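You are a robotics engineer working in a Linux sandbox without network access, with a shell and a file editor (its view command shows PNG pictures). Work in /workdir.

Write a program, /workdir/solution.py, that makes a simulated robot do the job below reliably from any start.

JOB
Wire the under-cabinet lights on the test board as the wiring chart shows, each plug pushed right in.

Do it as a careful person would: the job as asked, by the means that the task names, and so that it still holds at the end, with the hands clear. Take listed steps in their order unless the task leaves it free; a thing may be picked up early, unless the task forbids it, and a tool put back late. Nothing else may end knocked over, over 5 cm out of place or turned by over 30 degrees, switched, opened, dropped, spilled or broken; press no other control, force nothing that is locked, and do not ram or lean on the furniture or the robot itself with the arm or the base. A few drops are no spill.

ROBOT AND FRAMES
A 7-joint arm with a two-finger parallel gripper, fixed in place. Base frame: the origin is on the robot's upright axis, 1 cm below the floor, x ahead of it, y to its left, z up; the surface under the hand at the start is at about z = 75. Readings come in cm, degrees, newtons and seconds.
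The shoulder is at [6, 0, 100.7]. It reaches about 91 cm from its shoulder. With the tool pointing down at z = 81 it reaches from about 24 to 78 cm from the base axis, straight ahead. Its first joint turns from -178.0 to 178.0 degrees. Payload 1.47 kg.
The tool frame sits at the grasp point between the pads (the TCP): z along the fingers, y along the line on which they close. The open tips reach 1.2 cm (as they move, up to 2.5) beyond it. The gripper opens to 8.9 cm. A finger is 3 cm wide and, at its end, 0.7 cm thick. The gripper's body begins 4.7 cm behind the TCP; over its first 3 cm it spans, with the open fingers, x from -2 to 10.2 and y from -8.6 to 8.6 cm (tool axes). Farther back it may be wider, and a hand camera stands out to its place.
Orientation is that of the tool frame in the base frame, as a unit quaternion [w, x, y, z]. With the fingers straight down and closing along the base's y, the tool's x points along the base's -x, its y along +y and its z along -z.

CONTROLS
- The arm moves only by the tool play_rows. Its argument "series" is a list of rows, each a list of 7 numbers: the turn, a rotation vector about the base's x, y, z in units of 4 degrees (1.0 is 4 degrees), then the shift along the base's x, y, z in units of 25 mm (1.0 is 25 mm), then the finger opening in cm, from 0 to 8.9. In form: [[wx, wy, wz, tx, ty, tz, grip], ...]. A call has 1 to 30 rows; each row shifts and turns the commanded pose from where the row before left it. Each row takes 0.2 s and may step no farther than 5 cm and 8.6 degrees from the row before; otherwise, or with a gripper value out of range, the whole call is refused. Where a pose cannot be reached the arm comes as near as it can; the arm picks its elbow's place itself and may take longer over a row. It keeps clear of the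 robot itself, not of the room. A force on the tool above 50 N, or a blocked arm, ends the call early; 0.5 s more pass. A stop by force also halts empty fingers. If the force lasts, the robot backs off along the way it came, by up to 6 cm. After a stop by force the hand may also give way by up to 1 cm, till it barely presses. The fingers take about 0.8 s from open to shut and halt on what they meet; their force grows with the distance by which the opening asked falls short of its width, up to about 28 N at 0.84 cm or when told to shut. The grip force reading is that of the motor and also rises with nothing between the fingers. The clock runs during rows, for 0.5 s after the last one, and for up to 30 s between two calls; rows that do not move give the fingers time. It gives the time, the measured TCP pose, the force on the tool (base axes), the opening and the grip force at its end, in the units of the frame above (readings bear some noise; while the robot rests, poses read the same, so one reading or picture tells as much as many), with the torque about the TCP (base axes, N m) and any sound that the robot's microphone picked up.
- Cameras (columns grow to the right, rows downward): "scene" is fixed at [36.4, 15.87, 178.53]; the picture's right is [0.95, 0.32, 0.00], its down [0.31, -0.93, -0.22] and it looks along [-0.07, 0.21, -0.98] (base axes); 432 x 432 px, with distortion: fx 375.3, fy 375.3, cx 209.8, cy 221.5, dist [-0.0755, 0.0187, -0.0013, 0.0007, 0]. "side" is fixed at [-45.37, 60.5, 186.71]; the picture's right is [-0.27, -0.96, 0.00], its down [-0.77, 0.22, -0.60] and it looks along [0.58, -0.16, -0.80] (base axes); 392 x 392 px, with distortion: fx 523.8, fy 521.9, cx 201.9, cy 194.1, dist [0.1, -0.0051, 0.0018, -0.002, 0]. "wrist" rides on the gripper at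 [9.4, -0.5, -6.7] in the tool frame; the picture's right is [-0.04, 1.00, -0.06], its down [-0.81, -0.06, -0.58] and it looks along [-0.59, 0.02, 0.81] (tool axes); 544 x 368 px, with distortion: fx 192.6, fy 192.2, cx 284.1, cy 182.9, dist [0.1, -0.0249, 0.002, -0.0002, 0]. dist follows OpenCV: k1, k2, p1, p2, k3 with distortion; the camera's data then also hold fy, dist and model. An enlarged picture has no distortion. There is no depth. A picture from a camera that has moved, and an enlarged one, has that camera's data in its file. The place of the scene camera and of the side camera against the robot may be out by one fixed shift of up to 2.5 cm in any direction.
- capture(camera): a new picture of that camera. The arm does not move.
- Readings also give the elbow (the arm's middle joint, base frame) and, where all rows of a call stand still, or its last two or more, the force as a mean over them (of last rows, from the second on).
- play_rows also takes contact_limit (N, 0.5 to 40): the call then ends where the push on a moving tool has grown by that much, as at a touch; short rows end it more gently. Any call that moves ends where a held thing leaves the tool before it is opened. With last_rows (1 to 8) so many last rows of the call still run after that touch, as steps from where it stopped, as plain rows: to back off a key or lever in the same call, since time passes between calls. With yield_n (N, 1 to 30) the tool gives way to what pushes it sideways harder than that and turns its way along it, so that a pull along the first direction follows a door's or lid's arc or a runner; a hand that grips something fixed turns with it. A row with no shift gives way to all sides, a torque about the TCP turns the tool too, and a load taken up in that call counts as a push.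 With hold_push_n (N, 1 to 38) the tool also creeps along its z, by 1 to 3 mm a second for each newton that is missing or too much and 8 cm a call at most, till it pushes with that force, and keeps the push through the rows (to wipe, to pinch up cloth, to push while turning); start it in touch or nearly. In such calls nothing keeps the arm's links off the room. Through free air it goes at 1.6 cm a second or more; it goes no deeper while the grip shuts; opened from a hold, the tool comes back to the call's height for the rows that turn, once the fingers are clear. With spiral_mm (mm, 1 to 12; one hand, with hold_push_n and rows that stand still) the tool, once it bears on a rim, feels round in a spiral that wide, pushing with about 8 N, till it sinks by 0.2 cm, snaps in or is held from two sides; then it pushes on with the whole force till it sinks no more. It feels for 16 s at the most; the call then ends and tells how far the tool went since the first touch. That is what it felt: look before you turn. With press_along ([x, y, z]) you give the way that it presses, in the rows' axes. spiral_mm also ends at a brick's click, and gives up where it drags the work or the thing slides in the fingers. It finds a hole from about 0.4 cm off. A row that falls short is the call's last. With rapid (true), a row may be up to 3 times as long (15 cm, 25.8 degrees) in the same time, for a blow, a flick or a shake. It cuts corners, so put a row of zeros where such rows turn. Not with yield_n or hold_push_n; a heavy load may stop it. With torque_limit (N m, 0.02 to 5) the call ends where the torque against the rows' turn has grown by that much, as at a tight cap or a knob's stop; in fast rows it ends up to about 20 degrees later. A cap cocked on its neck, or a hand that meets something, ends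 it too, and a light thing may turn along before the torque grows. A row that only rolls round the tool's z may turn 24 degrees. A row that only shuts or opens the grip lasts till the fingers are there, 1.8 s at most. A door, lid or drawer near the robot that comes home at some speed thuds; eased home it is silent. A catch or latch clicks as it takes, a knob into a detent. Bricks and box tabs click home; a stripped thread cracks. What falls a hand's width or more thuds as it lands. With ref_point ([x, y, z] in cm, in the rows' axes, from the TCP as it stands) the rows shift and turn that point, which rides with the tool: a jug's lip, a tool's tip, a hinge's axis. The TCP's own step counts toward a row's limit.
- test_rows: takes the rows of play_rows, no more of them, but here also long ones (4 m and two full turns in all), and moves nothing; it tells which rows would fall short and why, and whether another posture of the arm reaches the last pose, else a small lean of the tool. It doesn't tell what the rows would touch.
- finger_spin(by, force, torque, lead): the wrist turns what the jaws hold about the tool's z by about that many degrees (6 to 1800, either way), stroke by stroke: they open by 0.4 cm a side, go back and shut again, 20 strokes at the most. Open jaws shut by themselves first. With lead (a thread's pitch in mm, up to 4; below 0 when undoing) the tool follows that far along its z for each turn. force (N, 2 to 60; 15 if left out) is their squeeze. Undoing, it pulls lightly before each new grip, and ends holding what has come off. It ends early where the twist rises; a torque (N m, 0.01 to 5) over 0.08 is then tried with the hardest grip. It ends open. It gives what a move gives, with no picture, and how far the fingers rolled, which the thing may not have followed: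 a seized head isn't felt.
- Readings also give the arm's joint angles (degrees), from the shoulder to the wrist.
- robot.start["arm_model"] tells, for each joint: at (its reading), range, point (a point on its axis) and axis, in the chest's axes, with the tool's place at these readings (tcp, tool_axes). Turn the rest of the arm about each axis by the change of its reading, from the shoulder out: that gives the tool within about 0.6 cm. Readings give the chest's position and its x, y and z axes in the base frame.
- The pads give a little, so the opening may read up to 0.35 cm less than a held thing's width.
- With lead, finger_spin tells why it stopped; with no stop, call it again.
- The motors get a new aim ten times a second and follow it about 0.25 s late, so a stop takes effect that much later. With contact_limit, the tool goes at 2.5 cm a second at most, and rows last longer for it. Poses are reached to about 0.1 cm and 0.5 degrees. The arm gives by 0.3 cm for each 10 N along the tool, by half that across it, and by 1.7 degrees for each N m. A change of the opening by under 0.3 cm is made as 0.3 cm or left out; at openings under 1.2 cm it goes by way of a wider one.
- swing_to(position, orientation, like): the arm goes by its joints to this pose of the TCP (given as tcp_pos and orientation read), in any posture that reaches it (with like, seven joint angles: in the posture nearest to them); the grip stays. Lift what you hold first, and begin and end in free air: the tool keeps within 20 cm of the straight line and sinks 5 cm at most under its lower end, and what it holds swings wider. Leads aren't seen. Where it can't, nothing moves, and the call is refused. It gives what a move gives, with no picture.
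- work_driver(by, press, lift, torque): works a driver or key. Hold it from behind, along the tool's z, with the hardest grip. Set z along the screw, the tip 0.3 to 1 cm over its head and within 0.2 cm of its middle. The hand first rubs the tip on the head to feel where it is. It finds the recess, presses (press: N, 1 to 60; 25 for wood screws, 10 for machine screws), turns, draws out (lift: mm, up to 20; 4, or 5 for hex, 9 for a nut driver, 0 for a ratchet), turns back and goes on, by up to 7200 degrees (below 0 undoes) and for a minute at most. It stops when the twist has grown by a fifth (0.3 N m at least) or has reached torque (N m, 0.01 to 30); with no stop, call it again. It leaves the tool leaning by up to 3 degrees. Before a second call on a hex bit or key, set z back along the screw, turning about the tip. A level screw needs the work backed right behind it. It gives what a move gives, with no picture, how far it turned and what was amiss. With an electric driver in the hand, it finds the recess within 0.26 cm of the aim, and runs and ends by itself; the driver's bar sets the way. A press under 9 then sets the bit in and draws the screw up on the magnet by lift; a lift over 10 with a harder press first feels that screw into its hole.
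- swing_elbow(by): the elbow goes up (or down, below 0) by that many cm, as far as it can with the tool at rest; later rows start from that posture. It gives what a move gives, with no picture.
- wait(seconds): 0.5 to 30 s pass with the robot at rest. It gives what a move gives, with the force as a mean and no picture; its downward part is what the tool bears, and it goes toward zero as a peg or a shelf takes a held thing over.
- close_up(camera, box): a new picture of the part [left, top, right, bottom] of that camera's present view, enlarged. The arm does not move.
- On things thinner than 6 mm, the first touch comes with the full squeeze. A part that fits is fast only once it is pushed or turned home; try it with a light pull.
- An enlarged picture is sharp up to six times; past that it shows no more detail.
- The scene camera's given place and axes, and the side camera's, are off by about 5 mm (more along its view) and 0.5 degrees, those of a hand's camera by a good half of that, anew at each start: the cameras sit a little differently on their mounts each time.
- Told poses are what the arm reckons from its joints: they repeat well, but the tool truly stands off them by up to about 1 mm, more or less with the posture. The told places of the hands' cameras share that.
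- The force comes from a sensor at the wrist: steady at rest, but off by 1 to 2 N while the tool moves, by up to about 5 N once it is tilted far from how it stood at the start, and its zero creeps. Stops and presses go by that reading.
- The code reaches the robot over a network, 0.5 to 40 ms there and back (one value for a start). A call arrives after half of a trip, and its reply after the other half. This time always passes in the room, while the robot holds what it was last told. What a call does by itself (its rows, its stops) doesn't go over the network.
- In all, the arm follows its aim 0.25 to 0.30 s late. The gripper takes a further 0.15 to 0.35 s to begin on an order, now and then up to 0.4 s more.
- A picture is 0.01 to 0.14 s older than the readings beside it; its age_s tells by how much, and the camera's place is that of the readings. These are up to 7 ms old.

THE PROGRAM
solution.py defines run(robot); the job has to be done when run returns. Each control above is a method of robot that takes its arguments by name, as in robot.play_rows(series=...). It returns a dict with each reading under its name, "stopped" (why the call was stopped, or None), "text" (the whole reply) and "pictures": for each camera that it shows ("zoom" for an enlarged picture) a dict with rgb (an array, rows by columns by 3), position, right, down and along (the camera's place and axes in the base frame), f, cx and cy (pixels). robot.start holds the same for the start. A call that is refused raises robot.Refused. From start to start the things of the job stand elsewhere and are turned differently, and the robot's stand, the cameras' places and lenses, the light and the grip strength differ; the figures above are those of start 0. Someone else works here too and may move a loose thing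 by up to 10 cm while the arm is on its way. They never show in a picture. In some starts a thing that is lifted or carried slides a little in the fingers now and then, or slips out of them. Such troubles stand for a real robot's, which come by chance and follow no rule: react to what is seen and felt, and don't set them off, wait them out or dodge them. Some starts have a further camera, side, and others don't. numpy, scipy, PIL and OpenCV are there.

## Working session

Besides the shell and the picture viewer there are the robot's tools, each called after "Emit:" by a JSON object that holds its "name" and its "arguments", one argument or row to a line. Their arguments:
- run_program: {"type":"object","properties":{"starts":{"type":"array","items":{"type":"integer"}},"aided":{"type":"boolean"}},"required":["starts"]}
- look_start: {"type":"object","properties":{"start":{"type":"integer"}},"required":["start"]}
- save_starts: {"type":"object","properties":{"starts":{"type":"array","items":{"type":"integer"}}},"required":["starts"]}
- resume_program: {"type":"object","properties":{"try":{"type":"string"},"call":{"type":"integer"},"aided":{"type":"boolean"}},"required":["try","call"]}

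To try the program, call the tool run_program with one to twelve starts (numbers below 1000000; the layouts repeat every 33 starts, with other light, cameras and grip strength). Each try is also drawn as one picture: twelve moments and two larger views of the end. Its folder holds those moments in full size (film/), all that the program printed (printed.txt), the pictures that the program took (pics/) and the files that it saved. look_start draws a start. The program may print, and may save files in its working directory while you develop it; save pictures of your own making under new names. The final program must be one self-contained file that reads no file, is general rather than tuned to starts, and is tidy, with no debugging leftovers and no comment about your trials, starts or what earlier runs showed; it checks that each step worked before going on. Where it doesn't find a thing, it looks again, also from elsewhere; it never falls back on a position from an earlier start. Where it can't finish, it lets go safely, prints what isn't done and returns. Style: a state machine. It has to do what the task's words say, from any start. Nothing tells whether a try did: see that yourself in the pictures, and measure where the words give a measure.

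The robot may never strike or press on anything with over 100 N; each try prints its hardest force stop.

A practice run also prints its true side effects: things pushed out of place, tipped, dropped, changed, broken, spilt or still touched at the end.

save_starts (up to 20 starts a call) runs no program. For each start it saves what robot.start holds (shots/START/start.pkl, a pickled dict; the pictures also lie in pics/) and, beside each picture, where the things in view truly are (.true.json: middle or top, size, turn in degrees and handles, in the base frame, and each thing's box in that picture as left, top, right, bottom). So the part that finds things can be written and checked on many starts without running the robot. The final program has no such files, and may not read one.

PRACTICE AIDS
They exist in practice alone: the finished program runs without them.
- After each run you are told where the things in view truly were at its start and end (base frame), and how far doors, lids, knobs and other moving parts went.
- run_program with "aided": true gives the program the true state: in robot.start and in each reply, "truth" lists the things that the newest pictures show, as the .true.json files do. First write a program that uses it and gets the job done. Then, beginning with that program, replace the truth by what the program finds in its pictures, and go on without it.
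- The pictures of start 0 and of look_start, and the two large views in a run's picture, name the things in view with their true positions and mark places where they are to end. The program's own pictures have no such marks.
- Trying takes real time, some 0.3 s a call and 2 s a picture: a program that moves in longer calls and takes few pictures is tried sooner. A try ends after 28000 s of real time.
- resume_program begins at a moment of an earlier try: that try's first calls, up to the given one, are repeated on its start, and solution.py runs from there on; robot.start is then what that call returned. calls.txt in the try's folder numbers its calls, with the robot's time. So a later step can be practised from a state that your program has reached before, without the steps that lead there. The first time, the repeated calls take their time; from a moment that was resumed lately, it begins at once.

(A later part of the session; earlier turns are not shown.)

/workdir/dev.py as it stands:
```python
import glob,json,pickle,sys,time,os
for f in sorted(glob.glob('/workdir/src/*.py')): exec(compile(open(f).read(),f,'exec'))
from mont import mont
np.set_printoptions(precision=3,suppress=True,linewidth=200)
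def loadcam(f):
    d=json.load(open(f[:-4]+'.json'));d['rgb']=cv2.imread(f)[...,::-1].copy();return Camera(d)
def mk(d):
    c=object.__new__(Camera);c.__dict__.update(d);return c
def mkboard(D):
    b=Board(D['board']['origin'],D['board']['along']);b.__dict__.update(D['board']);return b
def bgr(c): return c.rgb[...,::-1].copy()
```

View /workdir/v/a.png

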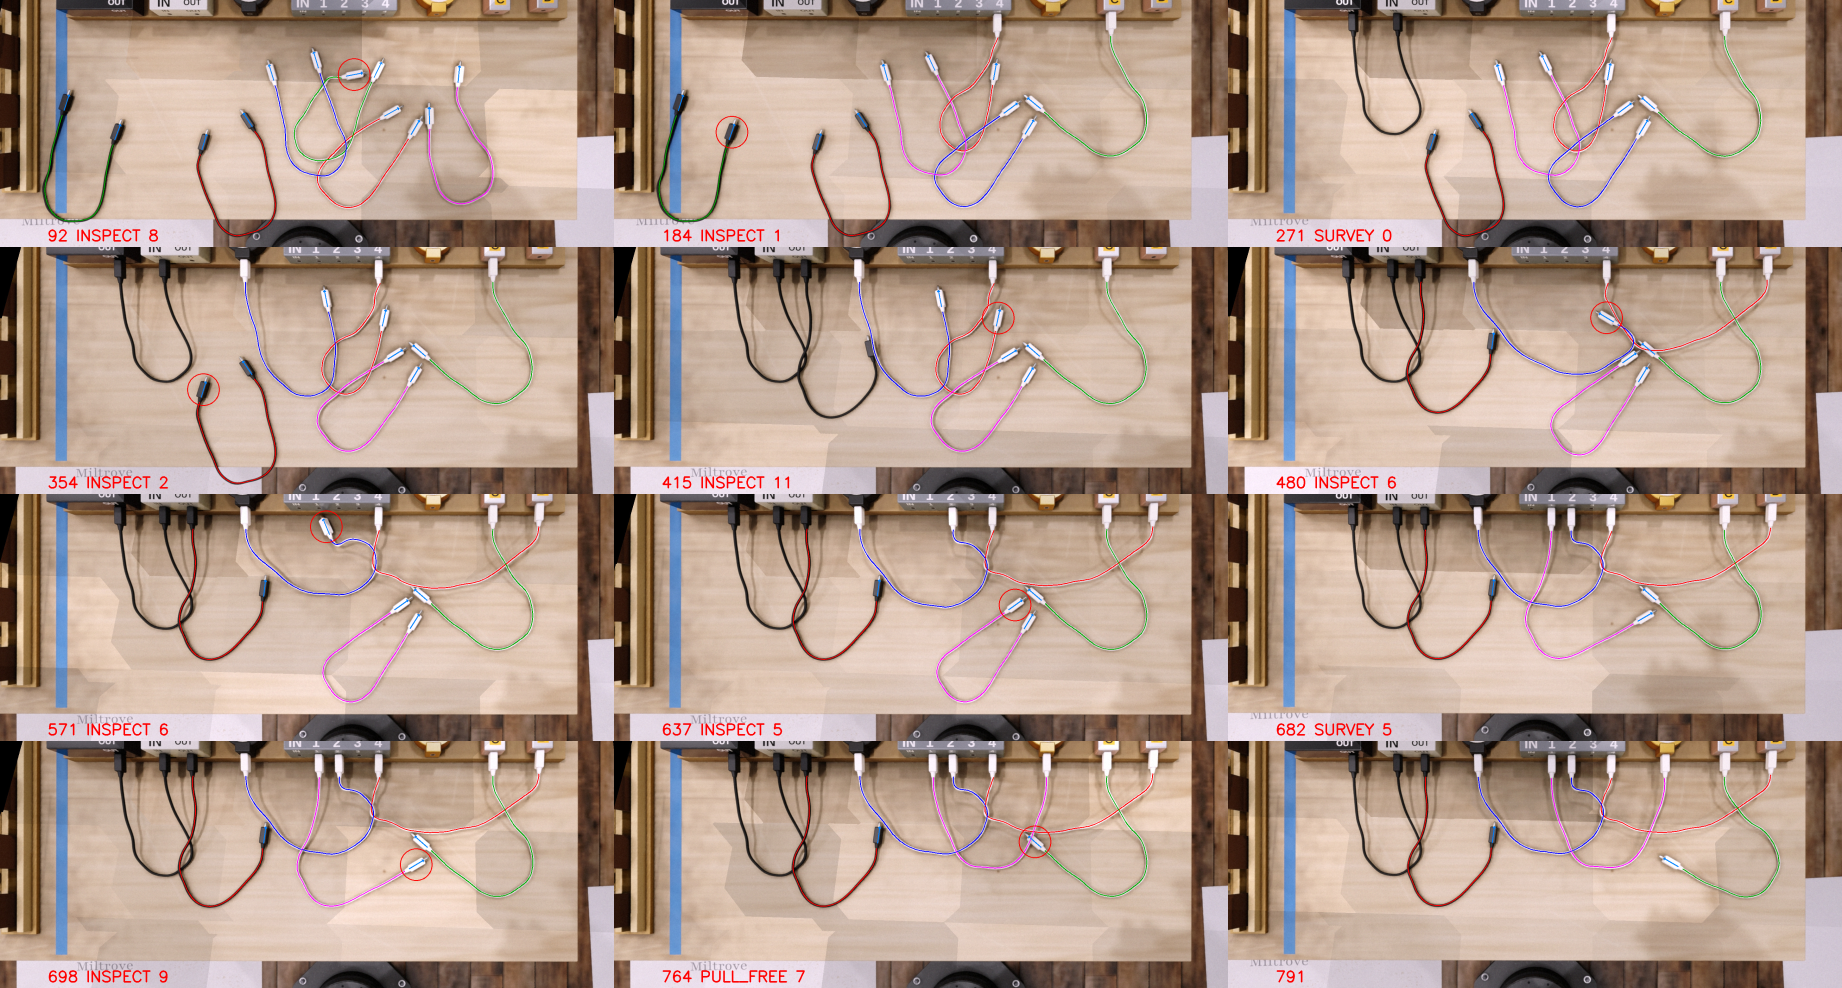

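```bash
cd /workdir && awk '/^480 INSPECT/,/LAY_DOWN/' runs/013_start33/log.txt | cut -c1-150 | head -50; python3 rv.py 013_start17 0,4,6,7,8,12,13,14,16,17,19,20
```

```text
480 INSPECT socket 6 t 479.7
    481 489.1 [ 19.99 -17.66   9.36] F [-0.4  0.2  0.1] g 1.71 0.0
    483 490.7 [28.31 -3.98  9.47] F [-0.1  0.2 -0.1] g 1.71 0.1
  = [18.77 -7.64] 0.61 [59.01 -8.36 43.44] share 0.65
484 PICK_UP socket 6 t 490.7
    485 492.3 [20.31 -8.63  9.32] F [-0.1 -0.1  0.3] g 2.11 0.0
    486 493.2 [20.28 -8.54  7.27] F [-0.4  0.2  0.1] g 2.11 0.1
    487 495.0 [20.25 -8.54  4.48] F [0. 0. 0.] g 2.11 0.0
    488 496.0 [20.25 -8.52  4.29] F [-0.1  0.  -0.1] g 2.11 0.2
    489 498.3 [20.24 -8.49  2.98] F [-0.3  0.7  1.4] g 2.11 0.2
    490 499.9 [20.24 -8.48  2.93] F [-0.4  0.8  1.4] g 1.12 28.0
  = [ 1.69  0.   -2.32] -8.52424808004186
490 CARRY socket 6 t 499.9
    491 502.0 [20.25 -8.52  6.76] F [-0.2  0.1 -0.4] g 1.12 27.9
    492 505.8 [14.03 -4.05  6.71] F [ 0.3 -0.1 -0.2] g 1.12 27.9
492 INSERT socket 6 t 505.8
    493 506.5 [14.03 -4.04  6.74] F [ 0.3 -0.  -0.1] g 1.12 28.0
    495 508.2 [14.14 -3.52  4.79] F [ 0.  -0.5 -0.4] g 1.12 28.6
    496 509.4 [14.   -3.36  4.81] F [ 0.3 -0.3 -0.1] g 1.12 28.1
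    497 510.4 [14.01 -3.35  4.84] F [-0.2 -8.1  3.2] g 1.12 27.5
    498 511.3 [14.01 -3.34  4.86] F [ -0.5 -12.4   3.8] g 1.12 27.7
    499 512.5 [14.1  -3.55  4.81] F [ 0.1 -0.   0.1] g 1.12 27.7
    500 513.2 [14.02 -3.57  5.14] F [ 0.1  0.1 -0.4] g 1.12 28.1
    501 514.4 [14.07 -3.35  5.12] F [ 0.3 -0.1 -0.1] g 1.12 27.9
    502 515.3 [14.09 -3.18  5.02] F [ 0.5 -3.2  0.2] g 1.12 27.4
    503 516.3 [14.07 -3.04  5.02] F [ 0.5 -7.   0.9] g 1.12 27.9
    504 517.2 [14.06 -2.97  5.06] F [  0.6 -11.4   2.6] g 1.12 28.0
    505 518.6 [13.97 -3.57  5.12] F [ 0.   0.1 -0.1] g 1.12 27.9
    506 519.5 [14.   -3.55  4.57] F [ 0.2 -0.1 -0.1] g 1.12 27.7
    507 520.7 [14.08 -3.43  4.56] F [0.3 0.2 0.1] g 1.12 27.7
    508 521.7 [14.07 -3.35  4.5 ] F [-0.2 -6.5  1.4] g 1.12 27.8
    509 522.6 [14.05 -3.34  4.46] F [ -0.3 -12.3   3.6] g 1.12 28.1
    510 523.8 [14.   -3.61  4.6 ] F [ 0.3 -0.1 -0.1] g 1.12 28.2
    511 524.5 [14.23 -3.52  4.83] F [ 0.1 -0.1  0. ] g 1.12 27.9
    512 525.7 [14.34 -3.4   4.8 ] F [-0.  -0.1  0. ] g 1.12 28.0
    513 526.6 [14.31 -3.38  4.77] F [-0.4 -7.1  2.3] g 1.12 28.4
    514 527.6 [14.31 -3.36  4.78] F [ -0.5 -12.3   4. ] g 1.12 27.5
    515 528.7 [14.22 -3.55  4.78] F [0.3 0.3 0. ] g 1.12 28.0
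    516 529.7 [13.82 -3.57  4.85] F [ 0.3 -0.  -0.2] g 1.12 28.0
    517 530.9 [13.76 -3.4   4.86] F [ 0.3 -0.3 -0.3] g 1.12 27.6
    518 531.9 [13.76 -3.38  4.82] F [ 0.  -7.3  2.2] g 1.12 27.6
    519 532.8 [13.76 -3.37  4.83] F [ -0.6 -12.7   3.7] g 1.12 27.4
    520 534.0 [13.72 -3.59  4.82] F [-0.1  0.1 -0.1] g 1.12 27.5
    521 534.9 [14.07 -3.51  5.32] F [-0.1  0.  -0.4] g 1.12 28.2
    522 536.1 [14.03 -3.42  5.3 ] F [-0.1  0.1 -0.2] g 1.12 27.7
    523 537.0 [14.06 -3.22  5.14] F [ 0.9 -2.2 -3.4] g 1.12 27.8
    524 538.0 [14.08 -3.04  5.15] F [ 0.9 -5.8 -2.2] g 1.12 27.7
    525 538.9 [14.06 -2.89  5.13] F [  0.5 -10.4   0.8] g 1.12 28.0
    526 540.3 [13.98 -3.55  5.34] F [ 0.1 -0.2 -0.6] g 1.12 27.9
    527 541.5 [14.07 -3.51  4.36] F [-0.2 -0.2 -0.1] g 1.12 28.5
```

View /workdir/v/a.png

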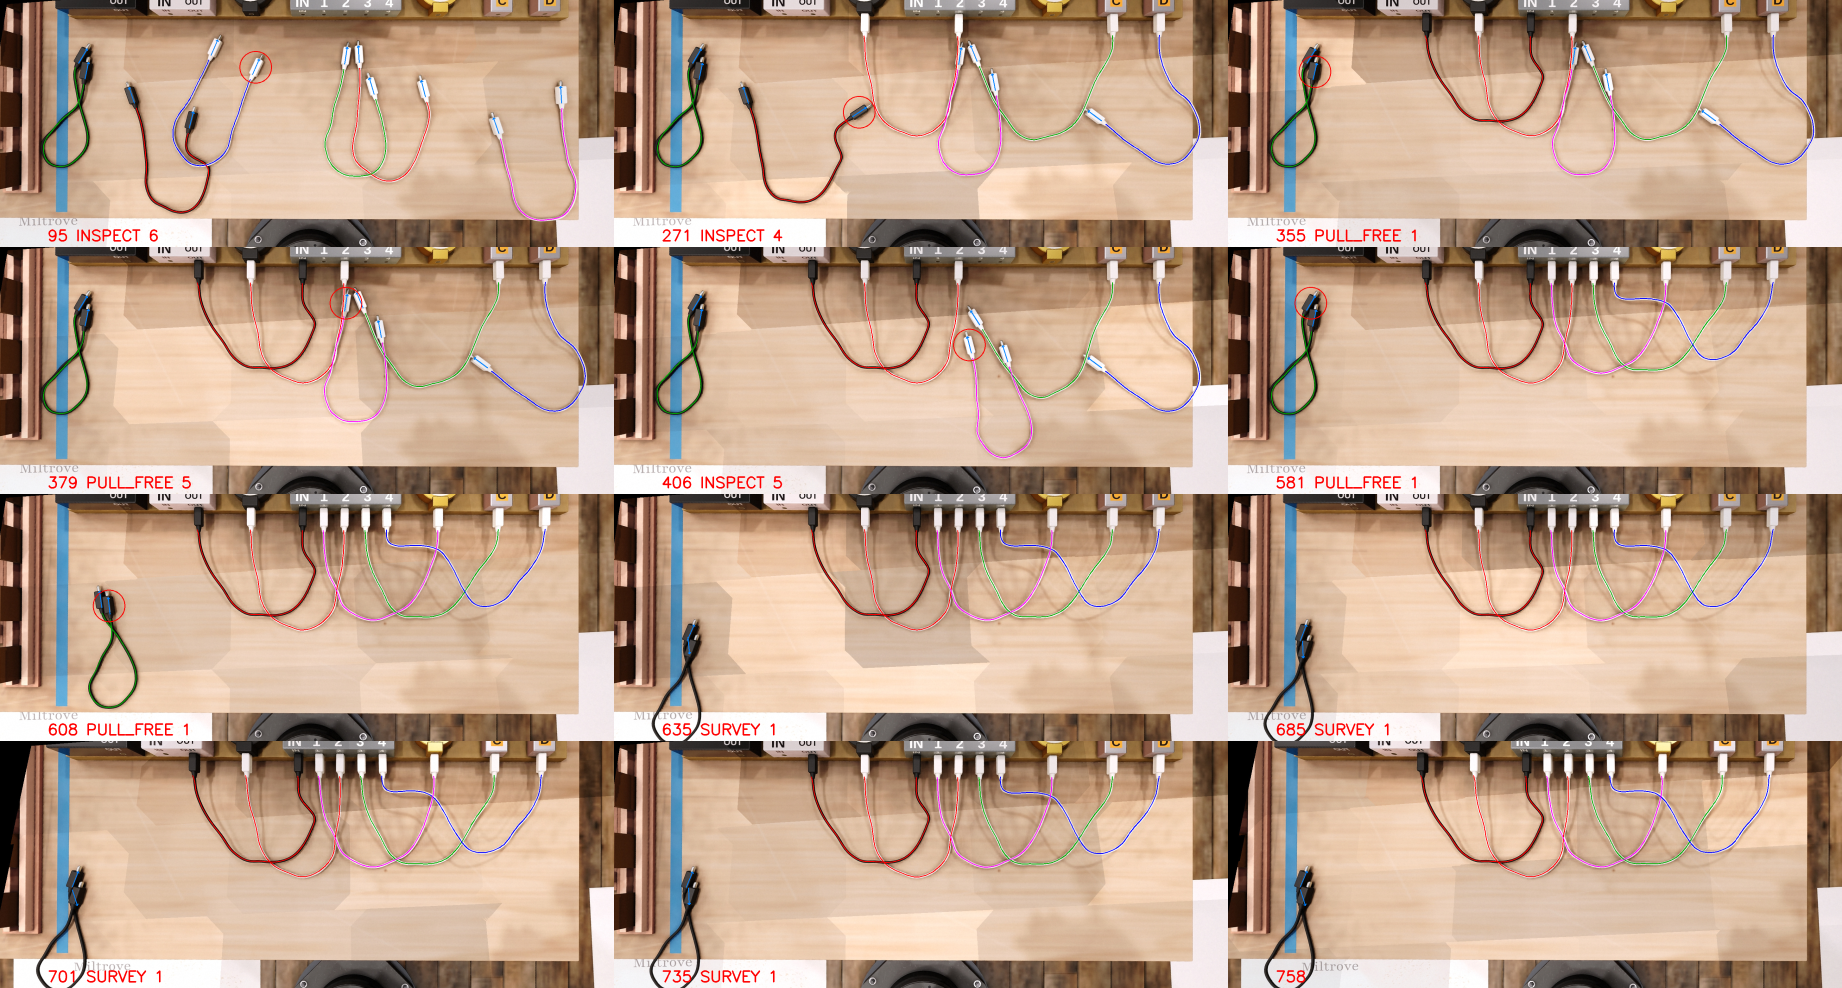

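```bash
cd /workdir && wc -l src/*.py && cat src/10_core.py src/20_board.py
```

```text
  275 src/10_core.py
  178 src/20_board.py
   65 src/25_chart.py
   78 src/30_view.py
  161 src/40_plug.py
  155 src/50_trace.py
  116 src/60_plan.py
  500 src/70_job.py
 1528 total
import enum
import functools
import heapq
import itertools

import cv2
import numpy as np
from scipy import ndimage as ndi
from scipy.optimize import least_squares, linear_sum_assignment
from scipy.sparse.csgraph import dijkstra
from scipy.spatial import cKDTree
from scipy.spatial.transform import Rotation

UP = np.array([0.0, 0.0, 1.0])
SHOULDER = np.array([6.0, 0.0, 100.7])
NOMINAL_TABLE_Z = 74.5
TIP_REACH = 2.5
FINGER_HALF_WIDTH = 1.5
FINGER_THICKNESS = 0.7


def unit(v):
    return v / np.linalg.norm(v, axis=-1, keepdims=True)


def turn(axis, degrees):
    return Rotation.from_rotvec(unit(np.asarray(axis, float)) * np.radians(degrees)).as_matrix()


def sample(image, px, outside=None):
    """Bilinear samples of an image at a 2-D array of (column, row) places."""
    px = np.asarray(px, np.float32)
    mode = cv2.BORDER_REPLICATE if outside is None else cv2.BORDER_CONSTANT
    return cv2.remap(image, px[..., 0], px[..., 1], cv2.INTER_LINEAR, borderMode=mode, borderValue=outside or 0)


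def shifted(image, dx, dy):
    """The image as seen from (dx, dy) further on."""
    return cv2.warpAffine(image, np.array([[1, 0, -dx], [0, 1, -dy]], float), image.shape[1::-1],
                          borderMode=cv2.BORDER_REPLICATE)


def run_along(line):
    """The distance along a polyline to each of its points."""
    return np.append(0, np.cumsum(np.linalg.norm(np.diff(line, axis=0), axis=1)))


def points_at(line, distances):
    return np.column_stack([np.interp(distances, run_along(line), column) for column in np.transpose(line)])


def evenly(line, spacing):
    length = run_along(line)[-1]
    return points_at(line, np.linspace(0, length, int(length / spacing) + 2))


def wrapped(angle):
    return (angle + np.pi) % (2 * np.pi) - np.pi


def bearing(v):
    return np.arctan2(v[..., 1], v[..., 0])


def disc(radius):
    size = 2 * int(round(radius)) + 1
    return cv2.getStructuringElement(cv2.MORPH_ELLIPSE, (size, size))


class Camera:
    """A picture with the pose and the lens of the camera that took it."""

    def __init__(self, picture):
        self.rgb = np.asarray(picture["rgb"])
        self.size = np.array(self.rgb.shape[1::-1])
        self.pos = np.array(picture["position"], float)
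        left, _, right = np.linalg.svd(np.array([picture["right"], picture["down"], picture["along"]], float))
        self.axes = left @ right
        self.focal = np.array([picture["f"], picture.get("fy", picture["f"])], float)
        self.centre = np.array([picture["cx"], picture["cy"]], float)
        self.dist = np.array(picture.get("dist", np.zeros(5)), float)

    def placed(self, pos, axes):
        other = object.__new__(Camera)
        other.__dict__.update(self.__dict__, pos=pos, axes=axes)
        return other

    def project(self, points):
        q = (np.asarray(points, float) - self.pos) @ self.axes.T
        xy = q[..., :2] / np.maximum(q[..., 2:], 1e-3)
        if self.dist.any():
            k1, k2, p1, p2, k3 = self.dist
            x, y = xy[..., 0], xy[..., 1]
            r2 = np.minimum(x * x + y * y, 3.0)
            gain = 1 + k1 * r2 + k2 * r2 ** 2 + k3 * r2 ** 3
            xy = np.stack([x * gain + 2 * p1 * x * y + p2 * (r2 + 2 * x * x),
                           y * gain + p1 * (r2 + 2 * y * y) + 2 * p2 * x * y], -1)
        return xy * self.focal + self.centre

    def ray(self, px):
        """Viewing directions of pixels of an enlarged (undistorted) picture."""
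        xy = (np.asarray(px, float) - self.centre) / self.focal
        return unit(np.concatenate([xy, np.ones_like(xy[..., :1])], -1) @ self.axes)

    def on_plane(self, px, point, normal=UP):
        ray = self.ray(px)
        return self.pos + ray * (((point - self.pos) @ normal) / (ray @ normal))[..., None]

    def margin(self, px):
        """How far pixels lie inside the picture."""
        return np.minimum(px, self.size - 1 - px).min(-1)


def tool_axes(forward, pitch=0.0):
    """Fingers down with the camera's side toward `forward`, leaning that way by `pitch` degrees."""
    f = unit(np.array([forward[0], forward[1], 0.0]))
    c, s = np.cos(np.radians(pitch)), np.sin(np.radians(pitch))
    x, z = f * c + UP * s, f * s - UP * c
    return np.column_stack([x, np.cross(z, x), z])


def tip_drop(axes):
    """How far the fingertips' lowest corner lies below the TCP."""
    return -TIP_REACH * axes[2, 2] + FINGER_HALF_WIDTH * abs(axes[2, 0])


class Hand:
    """The robot's controls, in terms of poses of the tool and of its camera."""

    def __init__(self, robot):
        self.robot = robot
        self.reading = robot.start
        self.grip = min(8.9, robot.start["finger_gap"])
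        self.aim_pos, self.aim_axes = self.pos, self.axes
        self.lens = Camera(robot.start["pictures"]["wrist"])
        self.eye_pos = self.axes.T @ (self.lens.pos - self.pos)
        self.eye_axes = self.lens.axes @ self.axes
        model = robot.start["arm_model"]
        joints, tool_z = np.array(model["point"]), np.array(model["axis"][6])
        flange = np.array(model["tcp"]) - joints[5]
        self.hand_length = flange @ tool_z
        self.wrist_offset = np.linalg.norm(flange - tool_z * self.hand_length)
        self.arm_length = np.linalg.norm(joints[3] - joints[1]) + np.linalg.norm(joints[5] - joints[3])

    @property
    def pos(self):
        return np.array(self.reading["tcp_pos"], float)

    @property
    def axes(self):
        w, x, y, z = self.reading["orientation"]
        return Rotation.from_quat([x, y, z, w]).as_matrix()

    @property
    def force(self):
        return np.array(self.reading["wrist_force"], float)

    @property
    def gap(self):
        return self.reading["finger_gap"]

    def stretch(self, pos, axes):
        """The wrist's distance from the shoulder at this pose, as a share of the arm's length."""
        q = pos - axes[:, 2] * self.hand_length - SHOULDER
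        along = q @ axes[:, 2]
        across = np.linalg.norm(q - along * axes[:, 2]) - self.wrist_offset
        return np.hypot(along, across) / self.arm_length

    def reaches(self, pos, axes):
        return 0.2 < self.stretch(pos, axes) < 0.975

    def play(self, rows, **options):
        """Runs rows and keeps track of the commanded pose; False if something stopped them."""
        for i in range(0, len(rows), 30):
            self.reading = self.robot.play_rows(series=rows[i:i + 30], **options)
            if self.reading["stopped"] or "out of reach" in self.reading["text"]:
                self.aim_pos, self.aim_axes = self.pos, self.axes
                return False
            for row in np.array(rows[i:i + 30]):
                self.aim_pos = self.aim_pos + row[3:6] * 2.5
                self.aim_axes = Rotation.from_rotvec(np.radians(row[:3] * 4)).as_matrix() @ self.aim_axes
            if np.linalg.norm(self.force) < 2.5 and np.any(np.array(rows)[:, :6]):
                share = 0.5 if np.linalg.norm(self.pos - self.aim_pos) < 0.2 else 1.0
                lag = Rotation.from_matrix(self.axes @ self.aim_axes.T).as_rotvec()
                self.aim_pos = self.aim_pos + share * (self.pos - self.aim_pos)
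                self.aim_axes = Rotation.from_rotvec(share * lag).as_matrix() @ self.aim_axes
        return True

    def rows(self, poses, step):
        pos, axes, rows = self.aim_pos, self.aim_axes, []
        for next_pos, next_axes in poses:
            shift = next_pos - pos
            spin = np.degrees(Rotation.from_matrix(next_axes @ axes.T).as_rotvec())
            n = int(np.ceil(max(1, np.linalg.norm(shift) / step, np.linalg.norm(spin) / 8)))
            rows += [[*map(float, spin / n / 4), *map(float, shift / n / 2.5), float(self.grip)]] * n
            pos, axes = next_pos, next_axes
        return rows

    def still(self, count):
        return [[0.0] * 6 + [float(self.grip)]] * count

    def move(self, pos, axes=None, step=4.0, rest=0, via=(), **options):
        """Goes in straight lines by way of the poses `via`; False if something stopped it."""
        goal = (pos, self.aim_axes if axes is None else axes)
        return self.play(self.rows([*via, goal], step) + self.still(rest), **options)

    def travel(self, pos, axes, **options):
        """A move that turns the tool the way round which keeps the last joint off its stop."""
        def twist(p, r):
            return wrapped(bearing(r[:, 0]) - bearing(p - SHOULDER)) + bearing(p - SHOULDER)

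        half = np.degrees(twist(pos, axes) - twist(self.aim_pos, self.aim_axes)) / 2
        via = [((self.aim_pos + pos) / 2, turn(UP, half) @ self.aim_axes)] if abs(half) > 70 else []
        return self.move(pos, axes, via=via, **options)

    def viewpoint(self, eye, axes):
        """The tool's pose with the camera at `eye`, leaning away from the robot as far as the reach demands."""
        outward = unit((eye - SHOULDER) * [1, 1, 0])
        for lean in range(0, 45, 5):
            leaning = turn(np.cross(outward, UP), lean) @ axes
            if self.stretch(eye - leaning @ self.eye_pos, leaning) < 0.96:
                break
        return eye - leaning @ self.eye_pos, leaning

    def raise_elbow(self):
        """Brings an elbow that has wandered to one side back over the arm; only in free air."""
        joints = list(self.reading["joint angles"])
        if abs(joints[2]) > 12:
            joints[0], joints[2], joints[4] = float(np.degrees(bearing(self.pos - SHOULDER))), 0, 0
            try:
                self.reading = self.robot.swing_to(position=self.reading["tcp_pos"], like=joints,
                                                   orientation=self.reading["orientation"])
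            except self.robot.Refused:
                self.reading = self.robot.swing_elbow(by=30)
            self.aim_pos, self.aim_axes = self.pos, self.axes
            self.play(self.still(1))

        self.grip = opening
        self.play(self.still(2))

    def eye(self, pos=None, axes=None):
        """The wrist camera as it stands at a pose of the tool, or at the present one."""
        pos, axes = (self.pos, self.axes) if pos is None else (pos, axes)
        return self.lens.placed(pos + axes @ self.eye_pos, self.eye_axes @ axes.T)

    def close_up(self, targets, room):
        """An enlarged wrist picture of some points and `room` cm round them, with its pose as the robot tells it."""
        points = np.reshape(targets, (-1, 1, 3)) + np.vstack([np.eye(3), -np.eye(3)]) @ self.eye().axes * room
        px = np.clip(self.eye().project(points.reshape(-1, 3)), 0, self.lens.size)
        half = self.lens.size / 2 * np.clip((np.ptp(px, axis=0) / self.lens.size).max(), 1 / 6, 0.8)
        return self.enlarge((px.min(0) + px.max(0)) / 2, half)

    def tiles(self, points, zoom):
        """Overlapping enlarged wrist pictures that together show these points."""
        px = self.eye().project(points)
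        px = px[self.lens.margin(px) > 0]
        half = self.lens.size / 2 / np.clip(zoom, 1.25, 6)
        counts = np.ceil(np.ptp(px, axis=0) / (1.7 * half))
        pitch = np.ptp(px, axis=0) / counts
        cells = np.unique(np.minimum((px - px.min(0)) // pitch, counts - 1), axis=0)
        return [self.enlarge(px.min(0) + (cell + 0.5) * pitch, half) for cell in cells]

    def enlarge(self, middle, half):
        middle = np.clip(middle, half, self.lens.size - half)
        box = [int(round(x)) for x in (*(middle - half), *(middle + half))]
        return Camera(self.robot.close_up(camera="wrist", box=box)["pictures"]["zoom"])


def corrected(camera, mount):
    """The camera with the error of its mount (a shift and a turn in its own axes) taken out."""
    return camera.placed(camera.pos + mount[:3] @ camera.axes,
                         Rotation.from_rotvec(mount[3:]).as_matrix().T @ camera.axes)


# ---------------------------------------------------------------------------------------------- the board

# The parts as seen from above: place along the board, then shapes painted in order as
# (round, distance behind the sockets' face, half width, half depth, brightness in blue).
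PARTS = [
    (-22.3, [(False, 2.8, 5.7, 2.8, 0.05)]),
    (-10.2, [(False, 3.6, 4.4, 3.6, 1.0)]),
    (0.0, [(True, 3.9, 3.3, 3.3, 0.05), (True, 3.9, 2.6, 2.6, 1.0), (False, 3.9, 0.8, 0.8, 0.15)]),
    (14.1, [(False, 2.6, 8.0, 2.6, 0.7)]),
    (28.0, [(True, 3.9, 2.6, 2.6, 1.0), (False, 3.9, 0.8, 0.8, 0.15)]),
    (37.0, [(False, 7.6, 1.6, 7.6, 1.0), (False, 1.8, 0.9, 0.9, 0.15)]),
    (44.0, [(False, 12.2, 1.6, 12.2, 1.0), (False, 1.8, 0.9, 0.9, 0.15)]),
]
SOCKET_SPACING = np.array([-18.55, -12.0, -8.0, 0.0, 8.0, 11.0, 14.0, 17.0, 20.0, 28.0, 37.0, 44.0])
SOCKET_RADIUS = 0.29
SOCKET_HEIGHT = 3.0


def part_template(shapes, cell):
    _, depth, half_width, half_depth, _ = shapes[0]
    fine = 4
    counts = [(2 * int(round(half / cell)) + 1) * fine for half in (half_width + 1.3, half_depth + 1.0)]
    u, v = np.meshgrid(*[(np.arange(n) - (n - 1) / 2) * cell / fine for n in counts])
    image = np.full(u.shape, 0.3, np.float32)
    for is_round, middle, a, b, level in shapes:
        dv = v + depth - middle
        image[np.hypot(u, dv) < a if is_round else (abs(u) < a) & (abs(dv) < b)] = level
    image = cv2.resize(image, None, fx=1 / fine, fy=1 / fine, interpolation=cv2.INTER_AREA)
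    return cv2.GaussianBlur(image, (0, 0), 0.6), depth


def find_board(camera):
    """The rough place of the black puck's socket and the direction of the row of parts, or None."""
    cell, height = 0.5, NOMINAL_TABLE_Z + 4.0
    blue = cv2.GaussianBlur(camera.rgb[..., 2].astype(np.float32), (0, 0), 0.8)
    x, y = np.meshgrid(*[np.arange(-120, 120, cell)] * 2)
    plan = sample(blue, camera.project(np.dstack([x, y, np.full(x.shape, height)])), outside=100)
    plan += np.random.default_rng(0).normal(0, 3, plan.shape).astype(np.float32)
    grid = np.dstack(np.meshgrid(np.arange(-90, 90, cell), np.arange(25, 120, cell)))
    templates = [(place, *part_template(shapes, cell)) for place, shapes in PARTS]
    best_score, best_hits = 0, None
    for yaw in np.radians(np.arange(-180, 180, 2.0)):
        frame = np.array([[np.sin(yaw), -np.cos(yaw)], [np.cos(yaw), np.sin(yaw)]])
        image = sample(plan, (grid @ frame + 120) / cell)
        maps = []
        for place, template, depth in templates:
            h, w = np.array(template.shape) // 2
            match = cv2.copyMakeBorder(cv2.matchTemplate(image, template, cv2.TM_CCOEFF_NORMED),
                                       h, h, w, w, cv2.BORDER_CONSTANT)
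            maps.append(shifted(match, place / cell, depth / cell))
        total = sum(np.maximum(cv2.dilate(m, np.ones((3, 7))), 0.3) for m in maps)
        if total.max() > best_score:
            i, j = np.unravel_index(total.argmax(), total.shape)
            near = np.s_[max(i - 2, 0):i + 3, max(j - 4, 0):j + 5]
            best_score = total.max()
            best_hits = np.array([[place, *((grid[near].reshape(-1, 2)[m[near].argmax()] + [place, 0]) @ frame),
                                   m[near].max()] for (place, _), m in zip(PARTS, maps)])
    hits = best_hits[best_hits[:, 3] > 0.6]
    if len(hits) < 4 or best_score < 4.2:
        return None
    along, origin = np.polyfit(hits[:, 0], hits[:, 1:3], 1)
    return np.append(origin, NOMINAL_TABLE_Z + SOCKET_HEIGHT), unit(np.append(along, 0))


def find_holes(camera, origin, along):
    """Round dark holes in the upright plane through the sockets: (pixel, rough place) of each."""
    cell, normal = 0.025, np.cross(UP, along)
    middle = camera.on_plane(camera.size / 2, origin, normal)
    corner = origin + along * ((middle - origin) @ along - 14) - UP * 6
    frame = np.array([along, UP]) * cell
    px = camera.project(corner + np.dstack(np.meshgrid(np.arange(1120), np.arange(480))) @ frame)
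    face = sample(np.log(cv2.GaussianBlur(camera.rgb.astype(np.float32).mean(2), (0, 0), 0.7) + 15), px)
    rim, core = cv2.dilate(face, disc(4)), cv2.dilate(face, disc(5))
    contrast = np.min([shifted(rim, 13 * np.cos(a), 13 * np.sin(a)) for a in np.arange(12) * np.pi / 6], 0) - core
    blobs, count = ndi.label((contrast > 0.12) & (camera.margin(px) > 14))
    angles, radii = np.arange(48) * np.pi / 24, np.arange(4, 19, 0.25)
    spokes = np.column_stack([np.cos(angles), np.sin(angles)])
    shape = np.column_stack([np.ones(48), spokes, np.cos(2 * angles), np.sin(2 * angles)])
    holes = []
    for row, column in ndi.center_of_mass(contrast, blobs, range(1, count + 1)):
        centre = np.array([column, row])
        for _ in range(2):
            profiles = sample(face, centre + spokes[:, None] * radii[:, None])
            edge = radii[ndi.gaussian_filter1d(profiles, 2, axis=1, order=1).argmax(1)]
            fit = np.linalg.lstsq(shape, edge, rcond=None)[0]
            centre = centre + fit[1:3]
        scale = SOCKET_RADIUS / (fit[0] * cell)
        if np.std(edge - shape @ fit) < 0.5 and np.hypot(*fit[3:]) < 1.0 and 0.72 < scale < 1.4:
            point = corner + centre @ frame
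            holes.append((camera.project(point), camera.pos + (point - camera.pos) * scale))
    return holes


class Board:
    """The row of sockets, fitted together with the error of the wrist camera's mount."""

    def __init__(self, origin, along):
        self.origin, self.along = origin, along
        self.sockets = origin + SOCKET_SPACING[:, None] * along
        self.mount = np.zeros(6)
        self.sightings, self.misses = [], []
        self.first_guess = np.append(origin, np.arctan2(along[1], along[0]))

    @property
    def inward(self):
        return np.cross(UP, self.along)

    def point(self, u, v, z):
        """The point u along the board and v toward it from the black puck's socket, at height z."""
        return np.append((self.origin + u * self.along + v * self.inward)[:2], z)

    def flat(self, points):
        return (np.asarray(points) - self.origin) @ np.column_stack([self.along, self.inward])

    def add_views(self, cameras):
        """Takes in pictures from one place; tells how many sockets they showed."""
        holes = [(camera, px, place) for camera in cameras
                 for px, place in find_holes(corrected(camera, self.mount), self.origin, self.along)]
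        if not holes:
            return 0
        eye = corrected(cameras[0], self.mount).pos
        places = np.array([place for _, _, place in holes])
        rays = unit(places - eye)
        slack = 1.5 if self.sightings else 5.0
        best_score, best = 0, []
        for shift in (places[:, None] - self.sockets).reshape(-1, 3):
            if np.linalg.norm(shift) < slack + 1.5:
                offsets = self.sockets + shift - places[:, None]
                miss = np.hypot(np.linalg.norm(np.cross(offsets, rays[:, None]), axis=2) / 0.6,
                                np.linalg.norm(offsets, axis=2) / 3.0)
                score = np.maximum(1 - miss.min(1) ** 2, 0).sum() - 0.1 * np.linalg.norm(shift)
                if score > best_score:
                    best_score = score
                    best = [(camera, px, np.linalg.norm(place - eye), row.argmin())
                            for (camera, px, place), row in zip(holes, miss) if row.min() < 1]
        if len({s[3] for s in best}) < (1 if self.sightings else 3):
            return 0
        self.sightings += best
        self.fit()
        return len(best)

    def fit(self):
        axes = np.array([s[0].axes for s in self.sightings])
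        eyes = np.array([s[0].pos for s in self.sightings])
        rays = np.array([s[0].axes @ s[0].ray(s[1]) for s in self.sightings])
        ranges = np.array([s[2] for s in self.sightings])
        index = np.array([s[3] for s in self.sightings])

        def unpack(x):
            along = np.array([np.cos(x[3]), np.sin(x[3]), 0])
            return along, x[:3] + (1 + x[4]) * SOCKET_SPACING[:, None] * along + x[12:].reshape(-1, 3)

        def misses(x):
            lines = unpack(x)[1][index] - eyes - x[6:9] @ axes
            turned = np.einsum("ni,nij->nj", Rotation.from_rotvec(x[9:12]).apply(rays), axes)
            return np.cross(lines, turned), np.linalg.norm(lines, axis=1) / ranges - 1 - x[5]

        def residuals(x):
            sideways, in_depth = misses(x)
            return np.concatenate([sideways.ravel() / 0.03, in_depth / 0.1, (x[:4] - self.first_guess) / [4, 4, 2, 0.03],
                                   x[4:6] / [0.02, 0.05], x[6:9] / 0.3, x[9:12] / 0.006, x[12:] / np.tile([0.2, 0.3, 0.06], 12)])

        start = np.concatenate([self.origin, [np.arctan2(self.along[1], self.along[0]), 0, 0], self.mount, np.zeros(36)])
        x = least_squares(residuals, start, x_scale="jac").x
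        x = least_squares(residuals, x, loss="soft_l1", f_scale=2.0, x_scale="jac").x
        self.origin, self.mount = x[:3], x[6:12]
        self.along, self.sockets = unpack(x)
        self.misses = np.linalg.norm(misses(x)[0], axis=1)

    def unsure(self):
        """The sockets that have not yet been seen well from two sides."""
        rays = [[] for _ in self.sockets]
        for (camera, px, _, index), miss in zip(self.sightings, self.misses):
            if miss < 0.15:
                rays[index].append(camera.ray(px))
        return [i for i, r in enumerate(rays) if not r or (np.array(r) @ np.array(r).T).min() > np.cos(np.radians(25))]
```

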